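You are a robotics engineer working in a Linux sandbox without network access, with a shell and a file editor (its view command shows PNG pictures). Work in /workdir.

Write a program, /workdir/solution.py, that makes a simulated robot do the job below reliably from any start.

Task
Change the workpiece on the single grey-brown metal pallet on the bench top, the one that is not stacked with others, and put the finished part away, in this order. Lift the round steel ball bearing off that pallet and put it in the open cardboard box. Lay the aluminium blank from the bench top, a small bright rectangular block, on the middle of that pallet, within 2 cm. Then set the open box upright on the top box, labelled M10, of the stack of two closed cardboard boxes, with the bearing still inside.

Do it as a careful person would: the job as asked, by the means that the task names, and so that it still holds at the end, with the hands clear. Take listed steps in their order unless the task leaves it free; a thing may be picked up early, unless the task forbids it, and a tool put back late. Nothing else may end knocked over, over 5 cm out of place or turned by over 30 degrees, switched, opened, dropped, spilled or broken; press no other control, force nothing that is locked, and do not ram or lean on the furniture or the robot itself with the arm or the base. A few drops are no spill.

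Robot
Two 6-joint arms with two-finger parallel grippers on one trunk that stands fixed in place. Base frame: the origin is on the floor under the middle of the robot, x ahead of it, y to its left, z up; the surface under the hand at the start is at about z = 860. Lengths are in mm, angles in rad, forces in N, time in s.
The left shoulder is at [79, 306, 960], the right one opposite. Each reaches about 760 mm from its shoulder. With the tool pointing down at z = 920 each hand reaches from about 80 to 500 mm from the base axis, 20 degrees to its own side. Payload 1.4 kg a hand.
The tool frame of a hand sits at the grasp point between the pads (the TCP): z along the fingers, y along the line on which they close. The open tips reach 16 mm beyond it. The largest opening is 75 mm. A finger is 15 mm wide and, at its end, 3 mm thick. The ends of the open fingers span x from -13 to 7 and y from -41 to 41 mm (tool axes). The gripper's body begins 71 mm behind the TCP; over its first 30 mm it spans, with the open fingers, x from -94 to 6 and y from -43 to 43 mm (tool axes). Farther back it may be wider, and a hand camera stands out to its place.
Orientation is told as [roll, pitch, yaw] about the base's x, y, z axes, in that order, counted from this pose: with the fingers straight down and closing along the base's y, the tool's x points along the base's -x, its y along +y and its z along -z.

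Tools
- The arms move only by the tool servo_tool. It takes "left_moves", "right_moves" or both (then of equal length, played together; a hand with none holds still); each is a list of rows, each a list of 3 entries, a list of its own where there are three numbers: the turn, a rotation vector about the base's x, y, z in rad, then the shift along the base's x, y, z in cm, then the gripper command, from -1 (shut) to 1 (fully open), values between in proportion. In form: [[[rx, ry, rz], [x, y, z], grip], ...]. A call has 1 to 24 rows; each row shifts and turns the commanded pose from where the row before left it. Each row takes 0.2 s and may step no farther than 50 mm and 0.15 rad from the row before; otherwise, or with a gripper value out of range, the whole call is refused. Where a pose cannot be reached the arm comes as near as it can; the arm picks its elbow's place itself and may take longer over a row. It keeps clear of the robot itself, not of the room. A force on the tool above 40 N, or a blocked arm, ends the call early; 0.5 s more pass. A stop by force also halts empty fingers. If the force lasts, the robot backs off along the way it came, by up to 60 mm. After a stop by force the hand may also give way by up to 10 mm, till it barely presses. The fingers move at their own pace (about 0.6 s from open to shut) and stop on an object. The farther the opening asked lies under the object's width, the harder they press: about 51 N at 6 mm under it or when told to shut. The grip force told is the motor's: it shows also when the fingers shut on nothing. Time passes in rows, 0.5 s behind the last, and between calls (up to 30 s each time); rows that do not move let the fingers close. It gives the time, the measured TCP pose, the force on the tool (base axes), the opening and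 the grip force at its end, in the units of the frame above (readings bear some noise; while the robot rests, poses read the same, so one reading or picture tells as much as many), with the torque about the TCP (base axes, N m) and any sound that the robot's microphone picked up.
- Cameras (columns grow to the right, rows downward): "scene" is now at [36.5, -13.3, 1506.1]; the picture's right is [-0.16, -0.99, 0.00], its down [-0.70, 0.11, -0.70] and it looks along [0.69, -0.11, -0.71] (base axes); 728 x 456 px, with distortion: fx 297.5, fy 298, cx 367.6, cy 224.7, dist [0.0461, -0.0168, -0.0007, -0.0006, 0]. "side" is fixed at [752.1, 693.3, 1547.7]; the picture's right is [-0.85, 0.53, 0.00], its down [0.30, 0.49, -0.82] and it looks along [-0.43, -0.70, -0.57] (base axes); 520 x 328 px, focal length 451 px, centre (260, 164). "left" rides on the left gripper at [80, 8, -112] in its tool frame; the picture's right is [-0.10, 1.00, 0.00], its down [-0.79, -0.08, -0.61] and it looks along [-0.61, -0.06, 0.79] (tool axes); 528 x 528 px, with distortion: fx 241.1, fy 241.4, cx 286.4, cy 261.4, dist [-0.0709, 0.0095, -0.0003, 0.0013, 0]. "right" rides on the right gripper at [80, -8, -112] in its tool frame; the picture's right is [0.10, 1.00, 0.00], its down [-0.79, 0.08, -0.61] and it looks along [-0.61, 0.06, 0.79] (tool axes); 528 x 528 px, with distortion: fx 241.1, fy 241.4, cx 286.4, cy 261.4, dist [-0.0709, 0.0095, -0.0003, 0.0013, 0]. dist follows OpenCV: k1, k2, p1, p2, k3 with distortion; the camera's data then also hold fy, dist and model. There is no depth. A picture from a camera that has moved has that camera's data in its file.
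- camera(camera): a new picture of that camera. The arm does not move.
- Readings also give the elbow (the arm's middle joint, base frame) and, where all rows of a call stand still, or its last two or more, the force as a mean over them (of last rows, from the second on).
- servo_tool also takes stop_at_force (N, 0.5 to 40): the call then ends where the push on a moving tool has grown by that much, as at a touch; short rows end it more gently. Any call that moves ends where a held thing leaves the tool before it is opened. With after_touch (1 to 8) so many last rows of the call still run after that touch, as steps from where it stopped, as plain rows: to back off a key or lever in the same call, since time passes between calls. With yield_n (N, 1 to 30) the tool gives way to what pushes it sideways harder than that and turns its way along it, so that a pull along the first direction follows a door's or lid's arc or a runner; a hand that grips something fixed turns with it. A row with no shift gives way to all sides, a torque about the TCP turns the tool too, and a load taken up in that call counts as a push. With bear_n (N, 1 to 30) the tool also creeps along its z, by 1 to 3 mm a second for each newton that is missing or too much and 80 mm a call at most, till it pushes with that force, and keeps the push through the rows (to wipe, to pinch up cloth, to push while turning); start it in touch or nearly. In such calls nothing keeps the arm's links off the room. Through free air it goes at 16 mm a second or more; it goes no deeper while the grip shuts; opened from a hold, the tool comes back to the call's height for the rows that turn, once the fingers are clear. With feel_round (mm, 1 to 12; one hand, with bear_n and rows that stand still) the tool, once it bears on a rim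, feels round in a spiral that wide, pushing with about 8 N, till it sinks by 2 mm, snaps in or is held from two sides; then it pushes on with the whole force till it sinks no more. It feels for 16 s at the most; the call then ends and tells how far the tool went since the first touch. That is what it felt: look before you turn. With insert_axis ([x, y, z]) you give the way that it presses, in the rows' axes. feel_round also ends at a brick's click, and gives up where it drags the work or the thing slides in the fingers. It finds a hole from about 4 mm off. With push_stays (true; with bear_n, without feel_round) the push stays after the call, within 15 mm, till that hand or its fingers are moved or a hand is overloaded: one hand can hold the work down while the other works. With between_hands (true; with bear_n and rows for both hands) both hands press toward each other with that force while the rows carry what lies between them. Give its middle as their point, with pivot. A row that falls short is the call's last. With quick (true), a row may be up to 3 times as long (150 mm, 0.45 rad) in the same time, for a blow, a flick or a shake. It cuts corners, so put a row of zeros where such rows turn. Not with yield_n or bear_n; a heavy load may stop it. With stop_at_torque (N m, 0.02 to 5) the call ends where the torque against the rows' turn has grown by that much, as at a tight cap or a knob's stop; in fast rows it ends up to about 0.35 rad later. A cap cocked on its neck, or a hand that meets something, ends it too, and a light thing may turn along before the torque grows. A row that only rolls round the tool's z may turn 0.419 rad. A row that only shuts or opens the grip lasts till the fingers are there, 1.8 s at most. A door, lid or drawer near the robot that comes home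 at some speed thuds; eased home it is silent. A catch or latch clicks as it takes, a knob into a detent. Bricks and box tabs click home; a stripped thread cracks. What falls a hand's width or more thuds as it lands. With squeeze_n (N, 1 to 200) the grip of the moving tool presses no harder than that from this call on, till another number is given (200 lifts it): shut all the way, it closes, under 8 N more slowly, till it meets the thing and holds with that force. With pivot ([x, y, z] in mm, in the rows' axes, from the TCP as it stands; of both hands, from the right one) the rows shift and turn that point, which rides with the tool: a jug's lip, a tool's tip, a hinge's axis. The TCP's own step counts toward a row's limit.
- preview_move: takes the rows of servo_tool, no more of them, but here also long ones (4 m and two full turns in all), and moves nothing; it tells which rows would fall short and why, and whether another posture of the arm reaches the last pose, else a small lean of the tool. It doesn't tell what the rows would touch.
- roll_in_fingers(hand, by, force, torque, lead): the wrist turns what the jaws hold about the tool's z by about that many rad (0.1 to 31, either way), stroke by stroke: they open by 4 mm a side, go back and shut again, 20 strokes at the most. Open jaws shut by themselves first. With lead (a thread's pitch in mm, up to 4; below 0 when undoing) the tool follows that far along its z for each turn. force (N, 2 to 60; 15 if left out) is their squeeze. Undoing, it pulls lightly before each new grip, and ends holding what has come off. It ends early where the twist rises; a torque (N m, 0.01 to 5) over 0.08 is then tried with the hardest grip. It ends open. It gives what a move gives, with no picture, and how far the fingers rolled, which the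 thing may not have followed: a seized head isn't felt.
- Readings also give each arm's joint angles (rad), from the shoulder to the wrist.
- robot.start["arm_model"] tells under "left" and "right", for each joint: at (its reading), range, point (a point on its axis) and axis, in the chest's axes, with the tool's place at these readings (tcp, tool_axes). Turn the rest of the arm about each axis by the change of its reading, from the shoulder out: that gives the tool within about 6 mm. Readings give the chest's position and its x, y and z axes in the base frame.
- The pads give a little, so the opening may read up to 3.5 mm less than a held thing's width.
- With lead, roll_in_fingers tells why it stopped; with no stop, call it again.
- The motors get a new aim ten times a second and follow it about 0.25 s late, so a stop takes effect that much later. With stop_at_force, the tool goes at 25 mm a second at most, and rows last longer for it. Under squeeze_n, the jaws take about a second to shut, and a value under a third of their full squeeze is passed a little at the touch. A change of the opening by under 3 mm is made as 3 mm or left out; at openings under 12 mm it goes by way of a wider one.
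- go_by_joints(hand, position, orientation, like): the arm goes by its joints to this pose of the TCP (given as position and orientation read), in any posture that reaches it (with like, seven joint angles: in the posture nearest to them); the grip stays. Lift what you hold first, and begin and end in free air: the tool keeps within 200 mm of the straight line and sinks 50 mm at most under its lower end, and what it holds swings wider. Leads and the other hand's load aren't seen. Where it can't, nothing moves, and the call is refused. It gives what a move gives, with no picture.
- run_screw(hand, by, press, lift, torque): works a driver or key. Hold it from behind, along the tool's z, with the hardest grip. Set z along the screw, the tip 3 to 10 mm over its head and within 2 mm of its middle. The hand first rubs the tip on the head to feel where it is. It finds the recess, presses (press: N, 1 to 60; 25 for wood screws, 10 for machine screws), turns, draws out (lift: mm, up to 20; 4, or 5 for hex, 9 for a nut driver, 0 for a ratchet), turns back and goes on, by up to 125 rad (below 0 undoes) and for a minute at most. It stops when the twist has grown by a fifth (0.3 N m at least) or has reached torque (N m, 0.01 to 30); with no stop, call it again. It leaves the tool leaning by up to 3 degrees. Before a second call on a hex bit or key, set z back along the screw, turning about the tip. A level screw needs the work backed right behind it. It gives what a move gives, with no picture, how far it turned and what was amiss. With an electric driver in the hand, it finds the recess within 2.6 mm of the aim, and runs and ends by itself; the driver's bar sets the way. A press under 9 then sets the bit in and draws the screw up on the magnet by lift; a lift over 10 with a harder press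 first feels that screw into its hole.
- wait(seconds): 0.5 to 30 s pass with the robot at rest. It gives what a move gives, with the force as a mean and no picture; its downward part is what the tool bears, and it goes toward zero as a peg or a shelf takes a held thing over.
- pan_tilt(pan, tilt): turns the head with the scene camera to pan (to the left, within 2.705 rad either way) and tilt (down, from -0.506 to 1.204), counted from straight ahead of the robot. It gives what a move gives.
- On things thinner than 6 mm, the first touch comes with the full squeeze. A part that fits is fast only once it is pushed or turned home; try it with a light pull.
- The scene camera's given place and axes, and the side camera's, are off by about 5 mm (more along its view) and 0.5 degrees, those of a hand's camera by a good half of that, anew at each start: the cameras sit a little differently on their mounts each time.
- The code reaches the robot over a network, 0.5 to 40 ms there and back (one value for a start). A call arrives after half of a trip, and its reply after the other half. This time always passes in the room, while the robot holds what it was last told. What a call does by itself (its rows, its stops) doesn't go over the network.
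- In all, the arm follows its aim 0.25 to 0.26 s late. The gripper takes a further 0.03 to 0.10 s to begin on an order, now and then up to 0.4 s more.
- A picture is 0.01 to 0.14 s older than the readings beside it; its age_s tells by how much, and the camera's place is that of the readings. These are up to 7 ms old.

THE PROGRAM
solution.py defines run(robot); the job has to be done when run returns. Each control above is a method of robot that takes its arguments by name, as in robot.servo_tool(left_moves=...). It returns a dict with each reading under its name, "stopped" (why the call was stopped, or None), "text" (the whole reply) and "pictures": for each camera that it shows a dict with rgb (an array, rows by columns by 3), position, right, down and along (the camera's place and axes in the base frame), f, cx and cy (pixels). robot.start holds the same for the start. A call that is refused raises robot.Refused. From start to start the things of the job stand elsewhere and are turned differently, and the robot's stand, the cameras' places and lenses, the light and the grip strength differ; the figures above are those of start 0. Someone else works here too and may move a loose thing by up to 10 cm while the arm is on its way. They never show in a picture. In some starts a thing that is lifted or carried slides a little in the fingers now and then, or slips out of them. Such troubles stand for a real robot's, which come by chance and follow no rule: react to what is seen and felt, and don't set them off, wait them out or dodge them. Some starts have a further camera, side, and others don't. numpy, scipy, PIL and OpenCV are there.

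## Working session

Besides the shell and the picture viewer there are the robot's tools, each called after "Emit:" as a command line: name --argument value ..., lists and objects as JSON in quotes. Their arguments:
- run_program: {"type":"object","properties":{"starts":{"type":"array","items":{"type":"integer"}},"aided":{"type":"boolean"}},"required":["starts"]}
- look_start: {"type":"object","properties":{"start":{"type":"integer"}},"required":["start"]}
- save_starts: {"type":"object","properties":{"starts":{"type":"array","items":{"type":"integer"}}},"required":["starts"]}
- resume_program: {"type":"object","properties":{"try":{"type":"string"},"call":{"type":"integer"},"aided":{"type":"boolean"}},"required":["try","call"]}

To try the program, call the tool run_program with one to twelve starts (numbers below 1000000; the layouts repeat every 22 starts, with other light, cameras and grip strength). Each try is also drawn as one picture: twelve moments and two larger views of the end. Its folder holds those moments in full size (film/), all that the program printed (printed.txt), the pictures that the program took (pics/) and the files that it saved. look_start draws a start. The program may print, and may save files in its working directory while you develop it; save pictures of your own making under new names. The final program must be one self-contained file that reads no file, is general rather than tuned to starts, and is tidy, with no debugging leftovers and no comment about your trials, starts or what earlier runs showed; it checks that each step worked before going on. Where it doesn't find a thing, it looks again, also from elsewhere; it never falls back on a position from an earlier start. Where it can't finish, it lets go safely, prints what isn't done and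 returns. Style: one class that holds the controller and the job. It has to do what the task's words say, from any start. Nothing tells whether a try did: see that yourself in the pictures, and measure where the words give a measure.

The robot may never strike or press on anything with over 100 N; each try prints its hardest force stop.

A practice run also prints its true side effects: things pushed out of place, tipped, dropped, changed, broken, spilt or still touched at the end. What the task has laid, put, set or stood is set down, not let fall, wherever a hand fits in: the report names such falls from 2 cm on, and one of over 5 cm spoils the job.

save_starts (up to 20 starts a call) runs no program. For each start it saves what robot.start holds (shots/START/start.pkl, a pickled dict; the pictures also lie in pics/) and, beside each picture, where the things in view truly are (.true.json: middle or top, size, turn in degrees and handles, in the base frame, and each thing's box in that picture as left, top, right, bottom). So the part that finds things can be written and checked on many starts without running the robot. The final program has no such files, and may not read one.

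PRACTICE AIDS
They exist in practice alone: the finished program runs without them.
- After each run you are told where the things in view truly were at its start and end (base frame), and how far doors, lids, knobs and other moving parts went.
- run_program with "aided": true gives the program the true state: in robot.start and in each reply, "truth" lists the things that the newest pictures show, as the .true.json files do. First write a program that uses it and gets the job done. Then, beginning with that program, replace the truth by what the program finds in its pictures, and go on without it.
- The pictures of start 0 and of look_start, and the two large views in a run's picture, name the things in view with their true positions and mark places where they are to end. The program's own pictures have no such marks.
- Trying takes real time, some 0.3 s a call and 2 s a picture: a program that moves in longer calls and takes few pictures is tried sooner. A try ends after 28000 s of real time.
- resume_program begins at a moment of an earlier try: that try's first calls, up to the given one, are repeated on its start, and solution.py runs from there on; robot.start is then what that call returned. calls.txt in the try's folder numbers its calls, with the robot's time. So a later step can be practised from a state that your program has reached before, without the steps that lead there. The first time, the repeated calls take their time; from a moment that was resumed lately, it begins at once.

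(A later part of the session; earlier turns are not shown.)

```bash
cd /workdir/dev; cat p1_head.py p2_see.py
```

```text
"""Change the workpiece on the single pallet and put the finished part away.

The head camera finds the things; the hand cameras refine their places and, in the
same filter, the errors of the arms and of the camera mounts.  Every move is checked
against a model of the arm and the things, and every step is checked in a picture.
Lengths are in mm, angles in rad, poses are 4 x 4 matrices in the base frame.
"""
from types import SimpleNamespace

import cv2
import numpy as np
from scipy import ndimage
from scipy.spatial.transform import Rotation

DEG = np.pi / 180
BENCH = 860.0
BEARING_STEP, BLANK_STEP, BOX_STEP = "bearing into the box", "blank onto the pallet", "box onto the stack"
SIDES = {"left": 1, "right": -1}
FULL_OPENING = 75.0
FINGERS_DOWN = np.diag([-1.0, 1.0, -1.0])

# Arm: base turn, shoulder, elbow, wrist pitch, wrist yaw, roll.
UPPER_ARM, FOREARM, WRIST = 264.0, np.array([245.0, 0.0, 60.0]), 74.0
WRIST_TO_TCP = np.array([44.0, 0.0, 166.3])
HAND_CAMERA = np.array([80.0, 0.0, -112.0])
JOINT_LOW = np.array([-2.5, -1.5, 0.55, -1.53, -1.53, -2.05])
JOINT_HIGH = np.array([2.5, 2.05, 3.0, 1.53, 1.53, 2.05])
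JOINT_WEIGHT = np.array([1, 1, 0.5, 1, 1, 1])

# Cross sections of the hand in tool axes: z, x from, x to, and thickness or half width.
FINGER = [(16, -5, 5, 3), (0, -18, 5, 8), (-20, -34, 5, 15), (-42, -62, 5, 25),
          (-55, -95, 5, 37), (-71, -95, 5, 37)]
PALM = [(-71, -94, 6, 45), (-101, -94, 6, 45), (-102, -74, -14, 30), (-150, -74, -14, 30)]
# Outline of a finger as its own camera sees it: x, distance from the pad, z.
FINGER_INNER = [(0, 0, 16.4), (-16, 0, 1.4), (-27, 0, -13.6), (-40.5, 0, -33.6)]
FINGER_OUTER = [(3, 5.5, 12.4), (3, 8.5, -3.6), (3, 15.6, -23.6), (3, 24, -43.6)]

# Length, width and height of the things; their frames lie in the middle of their foot.
SIZES = {"top box": (200, 130, 70), "lower box": (200, 130, 70), "box": (200, 160, 80),
         "pallet": (215, 200, 32), "blank": (60, 40, 20), "bearing": (52, 52, 15)}
WALL = 4.0
PALLET_CHAMFER = 21.0
SEAL_RADII = (16.5, 22.3)

# Grasps: the lowest corner of a fingertip and the spot that pinches small things, in tool axes.
TIP, PINCH = np.array([4.0, 0.0, 16.0]), np.array([-3.0, 0.0, 8.0])
TIP_GAP = {"bearing": 2.5, "blank": 4.0}
GRIP_DEPTH = 26.0
WALL_OPENING = 44.0
CARRY_GAP = 30.0


def turn(axis, angle):
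    """Rotation matrices about axis 0, 1 or 2 for an angle or an array of angles."""
    angle = np.asarray(angle, float)
    i, j = (axis + 1) % 3, (axis + 2) % 3
    out = np.zeros(angle.shape + (3, 3))
    out[..., axis, axis] = 1
    out[..., i, i] = out[..., j, j] = np.cos(angle)
    out[..., j, i] = np.sin(angle)
    out[..., i, j] = -np.sin(angle)
    return out


def pose(place=(0, 0, 0), axes=np.eye(3)):
    place, axes = np.asarray(place, float), np.asarray(axes, float)
    out = np.zeros(np.broadcast_shapes(place.shape[:-1], axes.shape[:-2]) + (4, 4))
    out[..., :3, :3], out[..., :3, 3], out[..., 3, 3] = axes, place, 1
    return out


def tool_axes(heading, tilt):
    """Axes of a tool that closes level and leans by tilt from straight down toward heading."""
    return turn(2, heading) @ turn(1, -np.asarray(tilt)) @ FINGERS_DOWN


def nudged(frame, step):
    """The frame shifted by step[:3] and turned about its origin by step[3:]."""
    return pose(frame[:3, 3] + step[:3], Rotation.from_rotvec(step[3:]).as_matrix() @ frame[:3, :3])


def difference(start, end):
    """The step that nudges start to end."""
    spin = Rotation.from_matrix(end[:3, :3] @ start[:3, :3].T).as_rotvec()
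    return np.r_[end[:3, 3] - start[:3, 3], spin]


def near(first, second, shift, spin):
    step = difference(first, second)
    return np.linalg.norm(step[:3]) < shift and np.linalg.norm(step[3:]) < spin


def raised(frame, height):
    return pose(np.multiply.outer(height, (0, 0, 1))) @ frame


def backed_off(tool, up, back=0.0, lean=0.0):
    """Tool poses lifted by up, drawn back against their heading and leaning further by lean."""
    ahead = np.cross(tool[..., :3, 1], (0, 0, 1))
    place = tool[..., :3, 3] + np.multiply.outer(up, (0, 0, 1)) - np.asarray(back)[..., None] * ahead
    return pose(place, tool[..., :3, :3] @ turn(1, -np.asarray(lean)))


def tilt_of(frame):
    """The angle between a frame's z and the vertical, up or down."""
    return np.arccos(np.minimum(np.abs(frame[..., 2, 2]), 1))


def yaw_of(frame):
    return np.arctan2(frame[..., 1, 0], frame[..., 0, 0])


def levelled(frame):
    return pose(frame[:3, 3], turn(2, yaw_of(frame)))


def outward(frame, points):
    """Points given in the frame, in the base frame."""
    return np.asarray(points, float) @ np.swapaxes(frame[..., :3, :3], -1, -2) + frame[..., None, :3, 3]


def inward(frame, points):
    """Points given in the base frame, in the frame."""
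    return (np.asarray(points, float) - frame[..., None, :3, 3]) @ frame[..., :3, :3]


def unit(vectors):
    return vectors / np.maximum(np.linalg.norm(vectors, axis=-1, keepdims=True), 1e-9)


def arm_base(hand):
    return np.array([60.0, 300.0 * SIDES[hand], 960.0])


def forward(hand, joints):
    """Elbow frame, wrist pitch joint, wrist frame and tool pose at these joint angles."""
    swing, shoulder, elbow, pitch, yaw, roll = np.moveaxis(joints, -1, 0)
    plane = turn(2, swing)
    at_elbow = arm_base(hand) + plane @ [20, 0, 0] + plane @ turn(1, shoulder) @ [0, 0, UPPER_ARM]
    forearm = plane @ turn(1, shoulder + elbow - np.pi / 2)
    at_pitch = at_elbow + forearm @ FOREARM
    link = plane @ turn(1, shoulder + elbow + pitch - np.pi)
    at_wrist = at_pitch + link @ [0, 0, -WRIST]
    axes = link @ turn(0, yaw) @ turn(2, roll) @ FINGERS_DOWN
    return pose(at_elbow, forearm), at_pitch, pose(at_wrist, link), pose(at_wrist + axes @ WRIST_TO_TCP, axes)


def inverse(hand, tool):
    """Joint angles for tool poses; out of reach, the elbow angle falls under its range."""
    x, y, z = np.moveaxis(tool[..., :3, 3] - tool[..., :3, :3] @ WRIST_TO_TCP - arm_base(hand), -1, 0)
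    swing = np.arctan2(y, x)
    rest = turn(2, -swing) @ tool[..., :3, :3] @ FINGERS_DOWN
    lean = np.arctan2(rest[..., 0, 2], rest[..., 2, 2])
    out, up = np.hypot(x, y) - 20 + WRIST * np.sin(lean), z + WRIST * np.cos(lean)
    lower = np.linalg.norm(FOREARM)
    cosine = (out ** 2 + up ** 2 - UPPER_ARM ** 2 - lower ** 2) / (2 * UPPER_ARM * lower)
    bend = np.arccos(np.clip(cosine, -1, 1))
    shoulder = np.arctan2(out, up) - np.arctan2(lower * np.sin(bend), UPPER_ARM + lower * np.cos(bend))
    elbow = bend + np.arctan2(FOREARM[2], FOREARM[0])
    return np.stack([swing, shoulder, elbow, np.pi + lean - shoulder - elbow,
                     np.arcsin(np.clip(-rest[..., 1, 2], -1, 1)),
                     np.arctan2(rest[..., 1, 0], rest[..., 1, 1])], -1)


def rectangle(length, width):
    return np.array([(1, 1), (-1, 1), (-1, -1), (1, -1)]) * (length / 2, width / 2)


def circle(radius, count=24):
    angles = np.arange(count) * 2 * np.pi / count
    return radius * np.c_[np.cos(angles), np.sin(angles)]


def outline(name):
    """Corners of a thing as seen from above, counter-clockwise."""
    length, width, _ = SIZES[name]
    if name == "bearing":
        return circle(length / 2)
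    if name == "pallet":
        cut = 2 * PALLET_CHAMFER
        corners = np.r_[rectangle(length - cut, width), rectangle(length, width - cut)]
        return corners[np.argsort(np.arctan2(corners[:, 1], corners[:, 0]))]
    return rectangle(length, width)


def at_height(corners, z):
    return np.c_[corners, np.full(len(corners), float(z))]


def ring(corners, z):
    points = at_height(corners, z)
    return list(zip(points, np.roll(points, -1, 0)))


def posts(corners, low, high):
    return list(zip(at_height(corners, low), at_height(corners, high)))


def edge_samples(lines, spacing, dark_side=None):
    """Rows of point, piece of edge and, where known, the direction to the edge's dark side."""
    rows = []
    for start, end in np.array(lines, float):
        count = max(1, round(np.linalg.norm(end - start) / spacing))
        for share in (np.arange(count) + 0.5) / count:
            point = start + share * (end - start)
            rows.append([point, (end - start) / count, dark_side(point) if dark_side else np.zeros(3)])
    return np.array(rows)


def model_edges(name):
    length, width, height = SIZES[name]
    corners = outline(name)
    if name == "bearing":
        inner, outer = (ring(circle(radius), 0) + ring(circle(radius), height) for radius in SEAL_RADII)
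        return np.r_[edge_samples(inner, 9, lambda p: unit(p * (1, 1, 0))),
                     edge_samples(outer, 9, lambda p: unit(p * (-1, -1, 0)))]
    lines = ring(corners, height)
    if name != "pallet":
        lines += ring(corners, 0) + posts(corners, 0, height)
    if name == "box":
        inside = rectangle(length - 2 * WALL, width - 2 * WALL)
        lines += ring(inside, height) + ring(inside, WALL) + posts(inside, WALL, height)
    return edge_samples(lines, 3 if name == "blank" else 7)


def finger_edges(opening):
    rows = []
    for side in (-1, 1):
        for line, inside in ((FINGER_INNER, (0, side, 0)), (FINGER_OUTER, (0, -side, 0))):
            points = (np.array(line, float) + (0, opening / 2, 0)) * (1, side, 1)
            rows.append(edge_samples(list(zip(points, points[1:])), 2.5, lambda _, way=inside: way))
    return np.concatenate(rows)


def model_blocks(name):
    """The thing as blocks: rows of middle and half size."""
    x, y, z = np.array(SIZES[name]) / 2
    w = WALL / 2
    if name == "box":
        return np.array([[(0, 0, w), (x, y, w)]] + [[(s * (x - w), 0, z), (w, y, z)] for s in (-1, 1)]
                        + [[(0, s * (y - w), z), (x, w, z)] for s in (-1, 1)])
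    if name == "pallet":
        return np.array([[(0, 0, z), (x - PALLET_CHAMFER, y, z)], [(0, 0, z), (x, y - PALLET_CHAMFER, z)]])
    return np.array([[(0, 0, z), (x, y, z)]])


def hand_sections(opening):
    """The two fingers and the palm, each as a stack of four-cornered cross sections."""
    def section(z, x0, x1, y0, y1):
        return [(x0, y0, z), (x1, y0, z), (x1, y1, z), (x0, y1, z)]
    fingers = [[section(z, x0, x1, side * opening / 2, side * (opening / 2 + thick))
                for z, x0, x1, thick in FINGER] for side in (-1, 1)]
    palm = [section(z, x0, x1, -half, half) for z, x0, x1, half in PALM]
    return [np.array(part, float) for part in fingers + [palm]]


def hand_points(opening):
    """Points all over the fingers and the palm, in tool axes."""
    points = []
    for part in hand_sections(opening):
        for near, far in zip(part, part[1:]):
            for share in np.linspace(0, 1, int(np.abs(far - near).max() / 16) + 1, endpoint=False):
                corners = near + share * (far - near)
                points += [corners, edge_samples(list(zip(corners, np.roll(corners, 1, 0))), 22)[:, 0]]
    return np.concatenate(points)


def body_points(name):
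    """Points on the foot and top outlines of a thing."""
    corners = outline(name)
    lines = ring(corners, 0) + ring(corners, SIZES[name][2])
    return np.r_[np.array(lines)[:, 0], edge_samples(lines, 16)[:, 0]]


def foot_of(name, frame):
    """The height of a thing's lowest point."""
    return outward(frame, BODIES[name])[:, 2].min()


def distance_to(name, frame, points):
    """Distance of points from a thing; negative inside it."""
    local = (points - frame[:3, 3]) @ frame[:3, :3]
    nearest = np.inf
    for middle, half in BLOCKS[name]:
        beyond = np.abs(local - middle) - half
        nearest = np.minimum(nearest, np.linalg.norm(np.maximum(beyond, 0), axis=-1) + np.minimum(beyond.max(-1), 0))
    return nearest


def line(start, end, count):
    """Poses on the straight way from start to end, both included."""
    step = difference(start, end)
    share = np.linspace(0, 1, count)[:, None]
    return pose(start[:3, 3] + share * step[:3], Rotation.from_rotvec(share * step[3:]).as_matrix() @ start[:3, :3])


def combinations(*choices):
    return [grid.ravel() for grid in np.meshgrid(*choices, indexing="ij")]


EDGES = {name: model_edges(name) for name in SIZES}
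BLOCKS = {name: model_blocks(name) for name in SIZES}
BODIES = {name: body_points(name) for name in SIZES}

# The filter's state, six numbers to a slot, and how well each is known at first.
SLOTS = ["scene mount"] + [f"{hand} {part}" for hand in SIDES for part in ("joints", "drift", "mount")] + list(SIZES)
SLOT = {name: slice(6 * i, 6 * i + 6) for i, name in enumerate(SLOTS)}
FIRST_SPREAD = {"scene mount": (5, 5, 8, 0.6 * DEG, 0.6 * DEG, 0.6 * DEG),
                "joints": np.array([0.7, 0.7, 1.0, 2.5, 2.5, 2.0]) * DEG,
                "drift": (5, 5, 7, 0.4 * DEG, 0.4 * DEG, 0.4 * DEG),
                "mount": (3, 3, 4, 0.35 * DEG, 0.35 * DEG, 0.35 * DEG)}

DRIFT = (2, 2, 2, 0.4 * DEG, 0.4 * DEG, 0.4 * DEG)
RESTLESS = (1.5, 1.5, 0, 0, 0, 0.7 * DEG)
CREEP = (1.5, 1, 1.5, 0.8 * DEG, 1 * DEG, 0.8 * DEG)
SLIDE = (7, 1.5, 7, 2.5 * DEG, 5 * DEG, 2.5 * DEG)

# Finding: the middle and size of the searched area, and how well a thing has to suit a picture.
WORK_AREA = (600, 0), (720, 1240)
FARTHEST = 810.0
GOOD_FIT, CLEAR_GAIN = 0.55, 4.0
LEAST_WORTH = {"top box": 1.6, "box": 1.6, "pallet": 1.42, "blank": 1.58, "bearing": 1.45}
HEAD_VIEWS = [(0.0, 0.9), (-0.35, 0.75), (0.35, 0.75)]

# A bearing that has fallen may lean or stand on its rim.
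TIPPED = 30 * DEG
TIPPED_AXES = [turn(2, way * DEG) @ turn(1, tilt * DEG) for way in range(0, 360, 15) for tilt in (42, 58, 74, 90)]
PUSH_HEIGHT = 39.0

# Moving: mm to a row, and where the hands wait and look out.
ROUNDS = 20
SLOW, STEADY, BRISK = 12.0, 22.0, 40.0
PARKS = {hand: pose((210, 490 * side, 1080), tool_axes(50 * DEG * side, 20 * DEG)) for hand, side in SIDES.items()}
LOOKOUTS = {"left": pose((330, 200, 1130), tool_axes(-25 * DEG, 35 * DEG)),
            "right": pose((330, -200, 1100), tool_axes(25 * DEG, 30 * DEG))}

class Setback(Exception):
    """A step did not go as planned."""


class PalletChange:
    """The controller and the job."""

    def __init__(self, robot):
        self.robot = robot
        self.readings = dict(robot.start)
        self.random = np.random.default_rng(0)
        self.things = {}
        self.held = {hand: None for hand in SIDES}
        self.opening = {hand: FULL_OPENING for hand in SIDES}
        self.way_out = {hand: [] for hand in SIDES}
        self.gauged, self.fallen = set(), set()
        self.shifts = 0
        self.view = self.chart = None
        self.errors = {name: np.zeros(6) for name in SLOTS if name not in SIZES}
        self.covariance = np.eye(6 * len(SLOTS))
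        for name in self.errors:
            self.forget(name, FIRST_SPREAD.get(name, FIRST_SPREAD[name.split()[1]]))

    # ------------------------------------------------------------------ what is known

    def forget(self, name, spread):
        """Cut a slot of the state loose from the others and give it this uncertainty."""
        slot = SLOT[name]
< truncated lines 365-492 >
...elbow[..., None, :3, 3] - arm_base(hand))
        forearm = outward(elbow, [(x, 0, FOREARM[2] - 10) for x in np.linspace(0, FOREARM[0], 6)])
        linkage = np.concatenate([upper_arm, forearm, outward(wrist, [(0, 0, 0), (0, 0, 37), (65, 0, 15)])], -2)
        camera = outward(tool, [(x, 8 * SIDES[hand] * x / 84, -119) for x in (0, 15, 30, 45, 60, 84)])
        radii = [40, 40, 40, 40, 45, 60] + [55, 42, 36, 34, 34, 48] + [34, 38, 48] + [8] * 5 + [17]
        return np.concatenate([linkage + self.errors[hand + " drift"][:3], camera], -2), np.array(radii, float)

    # ------------------------------------------------------------------ fitting models to a picture

    @staticmethod
    def hidden(points, eye, frames):
        """Which points lie behind a thing as seen from the camera."""
        behind = np.zeros(len(points), bool)
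        for name, frame in frames.items():
            local = inward(frame, points)
            way = inward(frame, eye[None, :3, 3]) - local
            way[np.abs(way) < 1e-6] = 1e-6
            for middle, half in BLOCKS.get(name, ()):
                a, b = (middle - half + 0.3 - local) / way, (middle + half - 0.3 - local) / way
                behind |= np.maximum(np.minimum(a, b).max(1), 0) < np.minimum(np.maximum(a, b).min(1), 1)
        return behind

    def visible_edges(self, view, eye, frames, names):
        """The edge samples of these models that the camera can see, with their owners' numbers."""
        samples, owners = [], []
        for number, name in enumerate(names):
            rows = finger_edges(self.readings[view.camera + "_gripper_width"]) if name == "fingers" else EDGES[name]
            rows = rows @ frames[name][:3, :3].T
            rows[:, 0] += frames[name][:3, 3]
            local = inward(eye, rows[:, 0])
            pixels = self.project(view, eye, rows[:, 0])
            shown = (local[:, 2] > 20) & (np.hypot(local[:, 0], local[:, 1]) < 1.6 * local[:, 2])
            shown &= np.all((pixels > 4) & (pixels < np.array(view.covered.shape[::-1]) - 5), 1)
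            if name != "fingers":
                shown[shown] = ~view.covered[pixels[shown, 1].astype(int), pixels[shown, 0].astype(int)]
            shown[shown] = ~self.hidden(rows[shown, 0], eye, frames)
            samples.append(rows[shown])
            owners.append(np.full(shown.sum(), number))
        return np.concatenate(samples), np.concatenate(owners)

    def match_edges(self, view, eye, samples, reach):
        """Search across each edge sample, up to reach pixels, for the edge in the picture."""
        points = samples[:, 0]
        pixels = self.project(view, eye, points)
        piece = (self.project(view, eye, points + 0.01 * samples[:, 1]) - pixels) * 100
        along = unit(piece)
        across = along[:, ::-1] * (-1, 1)
        darker = np.sign(((self.project(view, eye, points + 0.01 * samples[:, 2]) - pixels) * across).sum(1))
        offsets = np.arange(-reach - 1, reach + 1.1, 0.5)
        profile = 0
        for aside in (-1.5, 0, 1.5):
            grid = ((pixels + aside * along)[:, None] + offsets[:, None] * across[:, None]).astype(np.float32)
            profile = profile + cv2.remap(view.tones, grid, None, cv2.INTER_LINEAR, borderMode=cv2.BORDER_REPLICATE) / 3
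        slope, offsets = profile[:, 2:] - profile[:, :-2], offsets[1:-1]
        strength = np.where(darker[:, None] == 0, np.linalg.norm(slope, axis=2), -darker[:, None] * slope[..., 0])
        before, here, after = strength[:, :-2], strength[:, 1:-1], strength[:, 2:]
        faint = max(0.015, 1.6 * view.grain)
        clarity = np.where((here >= before) & (here >= after) & (here > faint), here / (np.abs(here) + 3 * faint), 0)
        best = np.arange(len(points)), (clarity * np.exp(-0.5 * (offsets[1:-1] / reach) ** 2)).argmax(1)
        curve = np.minimum(before[best] - 2 * here[best] + after[best], -1e-6)
        miss = offsets[1:-1][best[1]] + np.clip(0.25 * (before[best] - after[best]) / curve, -0.25, 0.25)
        pull = np.stack([((self.project(view, eye, points + step) - pixels) * across).sum(1) / 0.01
                         for step in 0.01 * np.eye(3)], 1)
        return SimpleNamespace(miss=miss, clarity=clarity[best], pull=pull, length=np.linalg.norm(piece, axis=1),
                               spot=pixels + miss[:, None] * across, along=along, across=across)

    @staticmethod
    def own_length(match):
        """The length of picture edge that falls to each sample; samples on the same stretch share it."""
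        along, across = (np.abs(way @ match.spot.T - (way * match.spot).sum(1)[:, None])
                         for way in (match.along, match.across))
        same = (across < 1.5) & (np.abs(match.along @ match.along.T) > 0.9)
        overlap = np.clip(np.add.outer(match.length, match.length) / 2 - along, 0, np.minimum.outer(*[match.length] * 2))
        return match.length ** 2 / np.maximum((same * overlap).sum(1), match.length + 1e-6)

    def refine(self, view, names, frames, certainty, steps, reach):
        """Move the camera and the named models from these steps on till their edges fit."""
        for reach in [r for r in (24, 16, 10, 6, 4, 3, 3) if r <= max(reach, 4)] + [0]:
            moved = {**self.things, **{name: nudged(frame, step)
                                       for name, frame, step in zip(names, frames[1:], steps.reshape(-1, 6)[1:])}}
            eye = nudged(frames[0], steps[:6])
            samples, owners = self.visible_edges(view, eye, moved, names)
            if len(samples) < 8:
                return None
            match = self.match_edges(view, eye, samples, reach or 3)
            tolerance = 0.6 + 0.3 * np.linalg.norm(match.pull, axis=1)
            if not reach:
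                break
            effect = np.zeros((len(samples), len(steps)))
            effect[:, :6] = -np.c_[match.pull, np.cross(samples[:, 0] - eye[:3, 3], match.pull)]
            for number, name in enumerate(names):
                own = owners == number
                lever = samples[own, 0] - moved[name][:3, 3]
                effect[own, 6 * number + 6:6 * number + 12] = np.c_[match.pull[own], np.cross(lever, match.pull[own])]
            scale = np.maximum(tolerance, reach / 5)
            change = np.zeros(len(steps))
            for _ in range(6):
                weight = match.clarity * np.minimum(match.length / 8, 1) / (scale ** 2 + (match.miss - effect @ change) ** 2)
                information = effect.T @ (effect * weight[:, None]) + certainty
                change = np.linalg.solve(information, effect.T @ (weight * match.miss) - certainty @ steps)
            steps = steps + change
        fits = (match.clarity > 0) * np.exp(-0.5 * (match.miss / (1.3 * tolerance)) ** 2)
        length = np.bincount(owners, match.length, len(names))
        share = np.bincount(owners, match.length * fits, len(names)) / np.maximum(length, 1)
        support = np.minimum(self.own_length(match) / 8, 4) * (fits * (0.5 + match.clarity) - 0.4)
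        merit = support.sum() - 0.5 * steps @ certainty @ steps
        return SimpleNamespace(steps=steps, information=information, merit=merit,
                               share=dict(zip(names, share)), length=dict(zip(names, length)))

    def fit(self, view, names):
        """The best fit of the named things to a picture, given what is known so far."""
        def own_frames(errors):
            tool = [self.true_pose(view.camera, errors=errors)] if view.camera in SIDES else []
            return [self.camera_pose(view, errors)] + tool

        frames = own_frames(self.errors)
        link = np.r_[self.sensitivity(own_frames, view.camera), np.zeros((6 * len(names), len(self.covariance)))]
        for name in names:
            link[6 * len(frames):6 * len(frames) + 6, SLOT[name]] = np.eye(6)
            frames.append(self.things[name])
        names = ["fingers"] * (view.camera in SIDES) + list(names)
        prior = link @ self.covariance @ link.T
        prior += np.diag(np.tile([0.3 ** 2] * 3 + [(0.03 * DEG) ** 2] * 3, len(frames)))
        certainty = np.linalg.inv(prior)

        guesses = self.random.standard_normal((24, len(prior))) @ np.linalg.cholesky(prior).T
        guesses[0] = 0
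        doubt = self.pixel_doubt(view, names, frames, guesses)
        tries = [self.refine(view, names, frames, certainty, guess, (2 + number % 2) * doubt)
                 for number, guess in enumerate(guesses[:int(np.clip(1.5 * doubt, 3, 24))])]
        tries.append(self.refine(view, names, frames, certainty, guesses[0], 4))
        best = max((found for found in tries if found), key=lambda found: found.merit, default=None)
        if best:
            best.gain, best.prior = self.covariance @ link.T @ certainty, prior
        return best

    def pixel_doubt(self, view, names, frames, guesses):
        """By how many pixels the least certain model in view may be off."""
        samples, owners = self.visible_edges(view, frames[0], {**self.things, **dict(zip(names, frames[1:]))}, names)
        doubt = 2.0
        for number in set(owners):
            frame = frames[number + 1]
            local = inward(frame, samples[owners == number, 0])
            pixels = [self.project(view, nudged(frames[0], guess[0]), outward(nudged(frame, guess[number + 1]), local))
                      for guess in guesses.reshape(len(guesses), -1, 6)]
            doubt = max(doubt, np.median(np.linalg.norm(np.std(pixels, 0), axis=1)))
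        return doubt

    def accept(self, found):
        """Take a fit into the state."""
        change = found.gain @ found.steps
        self.covariance -= found.gain @ (found.prior - np.linalg.inv(found.information)) @ found.gain.T
        self.covariance = (self.covariance + self.covariance.T) / 2
        for name in self.errors:
            self.errors[name] = self.errors[name] + change[SLOT[name]]
        for name in self.things:
            self.things[name] = nudged(self.things[name], change[SLOT[name]])

    # ------------------------------------------------------------------ finding things from the head

    def top_view(self, view, height, region, scale):
        """A region of the picture as seen from straight above on the plane at this height."""
        x, y = (centre + np.arange(-span / 2, span / 2, scale) for centre, span in zip(*region))
        points = np.stack([*np.meshgrid(x, y, indexing="ij"), np.full((len(x), len(y)), float(height))], -1)
        grid = self.project(view, self.camera_pose(view), points).astype(np.float32)
        tones = cv2.remap(view.tones, grid, None, cv2.INTER_LINEAR, borderMode=cv2.BORDER_REPLICATE)
        shown = cv2.remap((~view.covered).astype(np.uint8), grid, None, cv2.INTER_NEAREST) > 0
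        return SimpleNamespace(points=points, light=tones[..., 0], warmth=tones[..., 1], shown=shown, scale=scale)

    def bench_tone(self, view):
        """Lightness and warmth of the bare bench top."""
        top = self.top_view(view, BENCH, ((600, 0), (360, 700)), 5)
        shown = top.shown | (top.shown.sum() < 50)
        light, warmth = top.light[shown], top.warmth[shown]
        cool = (warmth <= np.percentile(warmth, 60)) & (light >= np.percentile(light, 30))
        return np.median(light[cool]), np.median(warmth[cool])

    def candidates(self, view, name, rest, region, others):
        """The likeliest poses of a thing that is as high and as tipped as the pose rest, with their scores."""
        face = outward(rest, [(0, 0, SIZES[name][2])])[0]
        top = self.top_view(view, face[2], region, {"blank": 1.5, "bearing": 2.0}.get(name, 3.0))
        top.shown &= ~self.hidden(top.points.reshape(-1, 3), self.camera_pose(view), others).reshape(top.shown.shape)
        if name == "bearing":
            scores = [self.ring_score(view, top, rest[:3, :3])]
        else:
            light, warmth = self.bench_tone(view)
            light, warmth = top.light - light, top.warmth - warmth
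            colour = {"pallet": np.minimum(warmth - 0.1, 0.7 - warmth) / 0.08,
                      "blank": np.minimum(light / 0.15, (0.3 - warmth) / 0.1)}.get(name, (warmth - 0.6) / 0.1)
            scores = self.outline_scores(top, name, (np.clip(colour, -1, 1) * top.shown).astype(np.float32))
        score, angle = np.max(scores, 0), np.argmax(scores, 0) * np.pi / len(scores)
        found = []
        for _ in range(4):
            cell = np.unravel_index(score.argmax(), score.shape)
            found.append((score[cell], pose(top.points[cell] - face, turn(2, angle[cell])) @ rest))
            cv2.circle(score, (int(cell[1]), int(cell[0])), int(20 / top.scale), -9, -1)
        return found

    @staticmethod
    def outline_scores(top, name, colour):
        """For each turn of a thing, how well its outline and colour suit each place of a top view."""
        gx, gy = (np.dstack([cv2.Sobel(tone, cv2.CV_32F, dx, 1 - dx) for tone in (top.light, top.warmth)]) / 8
                  for dx in (0, 1))
        power = (gx ** 2 + gy ** 2).sum(2) + (0.012 * top.scale) ** 2
        lines = [cv2.GaussianBlur(part.sum(2) / power * top.shown, (0, 0), 1.0) for part in (gx ** 2 - gy ** 2, 2 * gx * gy)]
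        rim = edge_samples(ring(outline(name), 0), top.scale / 2)
        reach = int(np.hypot(*SIZES[name][:2]) / 2 / top.scale) + 6
        scores = []
        for angle in np.arange(0, 180, 4) * DEG:
            points, pieces = rim[:, 0] @ turn(2, angle).T, rim[:, 1] @ turn(2, angle).T
            cells = np.round(points[:, :2] / top.scale).astype(int) + reach
            double = 2 * np.arctan2(pieces[:, 1], pieces[:, 0]) + np.pi
            kernels = np.zeros((3, 2 * reach + 1, 2 * reach + 1), np.float32)
            np.add.at(kernels[0], tuple(cells.T), np.cos(double) / len(cells))
            np.add.at(kernels[1], tuple(cells.T), np.sin(double) / len(cells))
            cv2.fillConvexPoly(kernels[2], cv2.convexHull(cells[:, ::-1].astype(np.int32)), 1)
            around = cv2.dilate(kernels[2], np.ones((9, 9), np.uint8)) - kernels[2]
            kernels[2] = 0.3 * kernels[2] / kernels[2].sum() - 0.15 * around / around.sum()
            scores.append(sum(cv2.filter2D(image, -1, kernel) for image, kernel in zip(lines + [colour], kernels)))
        return scores

    def ring_score(self, view, top, axes):
        """How much each place of a top view looks like the middle of the bearing's dark seal, turned to these axes."""
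        eye = self.camera_pose(view)
        facing = top.shown & (unit(eye[:3, 3] - top.points) @ axes[:, 2] > 0.25)
        score, middles = np.zeros(facing.shape), top.points[facing]
        for way in at_height(circle(1.0, 12), 0) @ axes.T:
            inner, seal, outer = (
                ndimage.map_coordinates(view.tones[..., 0].T, self.project(view, eye, middles + radius * way).T, order=1)
                for radius in (SEAL_RADII[0] - 2, np.mean(SEAL_RADII), SEAL_RADII[1] + 2))
            score[facing] += np.clip([inner - seal, outer - seal], -0.12, 0.12).mean(0) / 0.12 / 12
        return score
```

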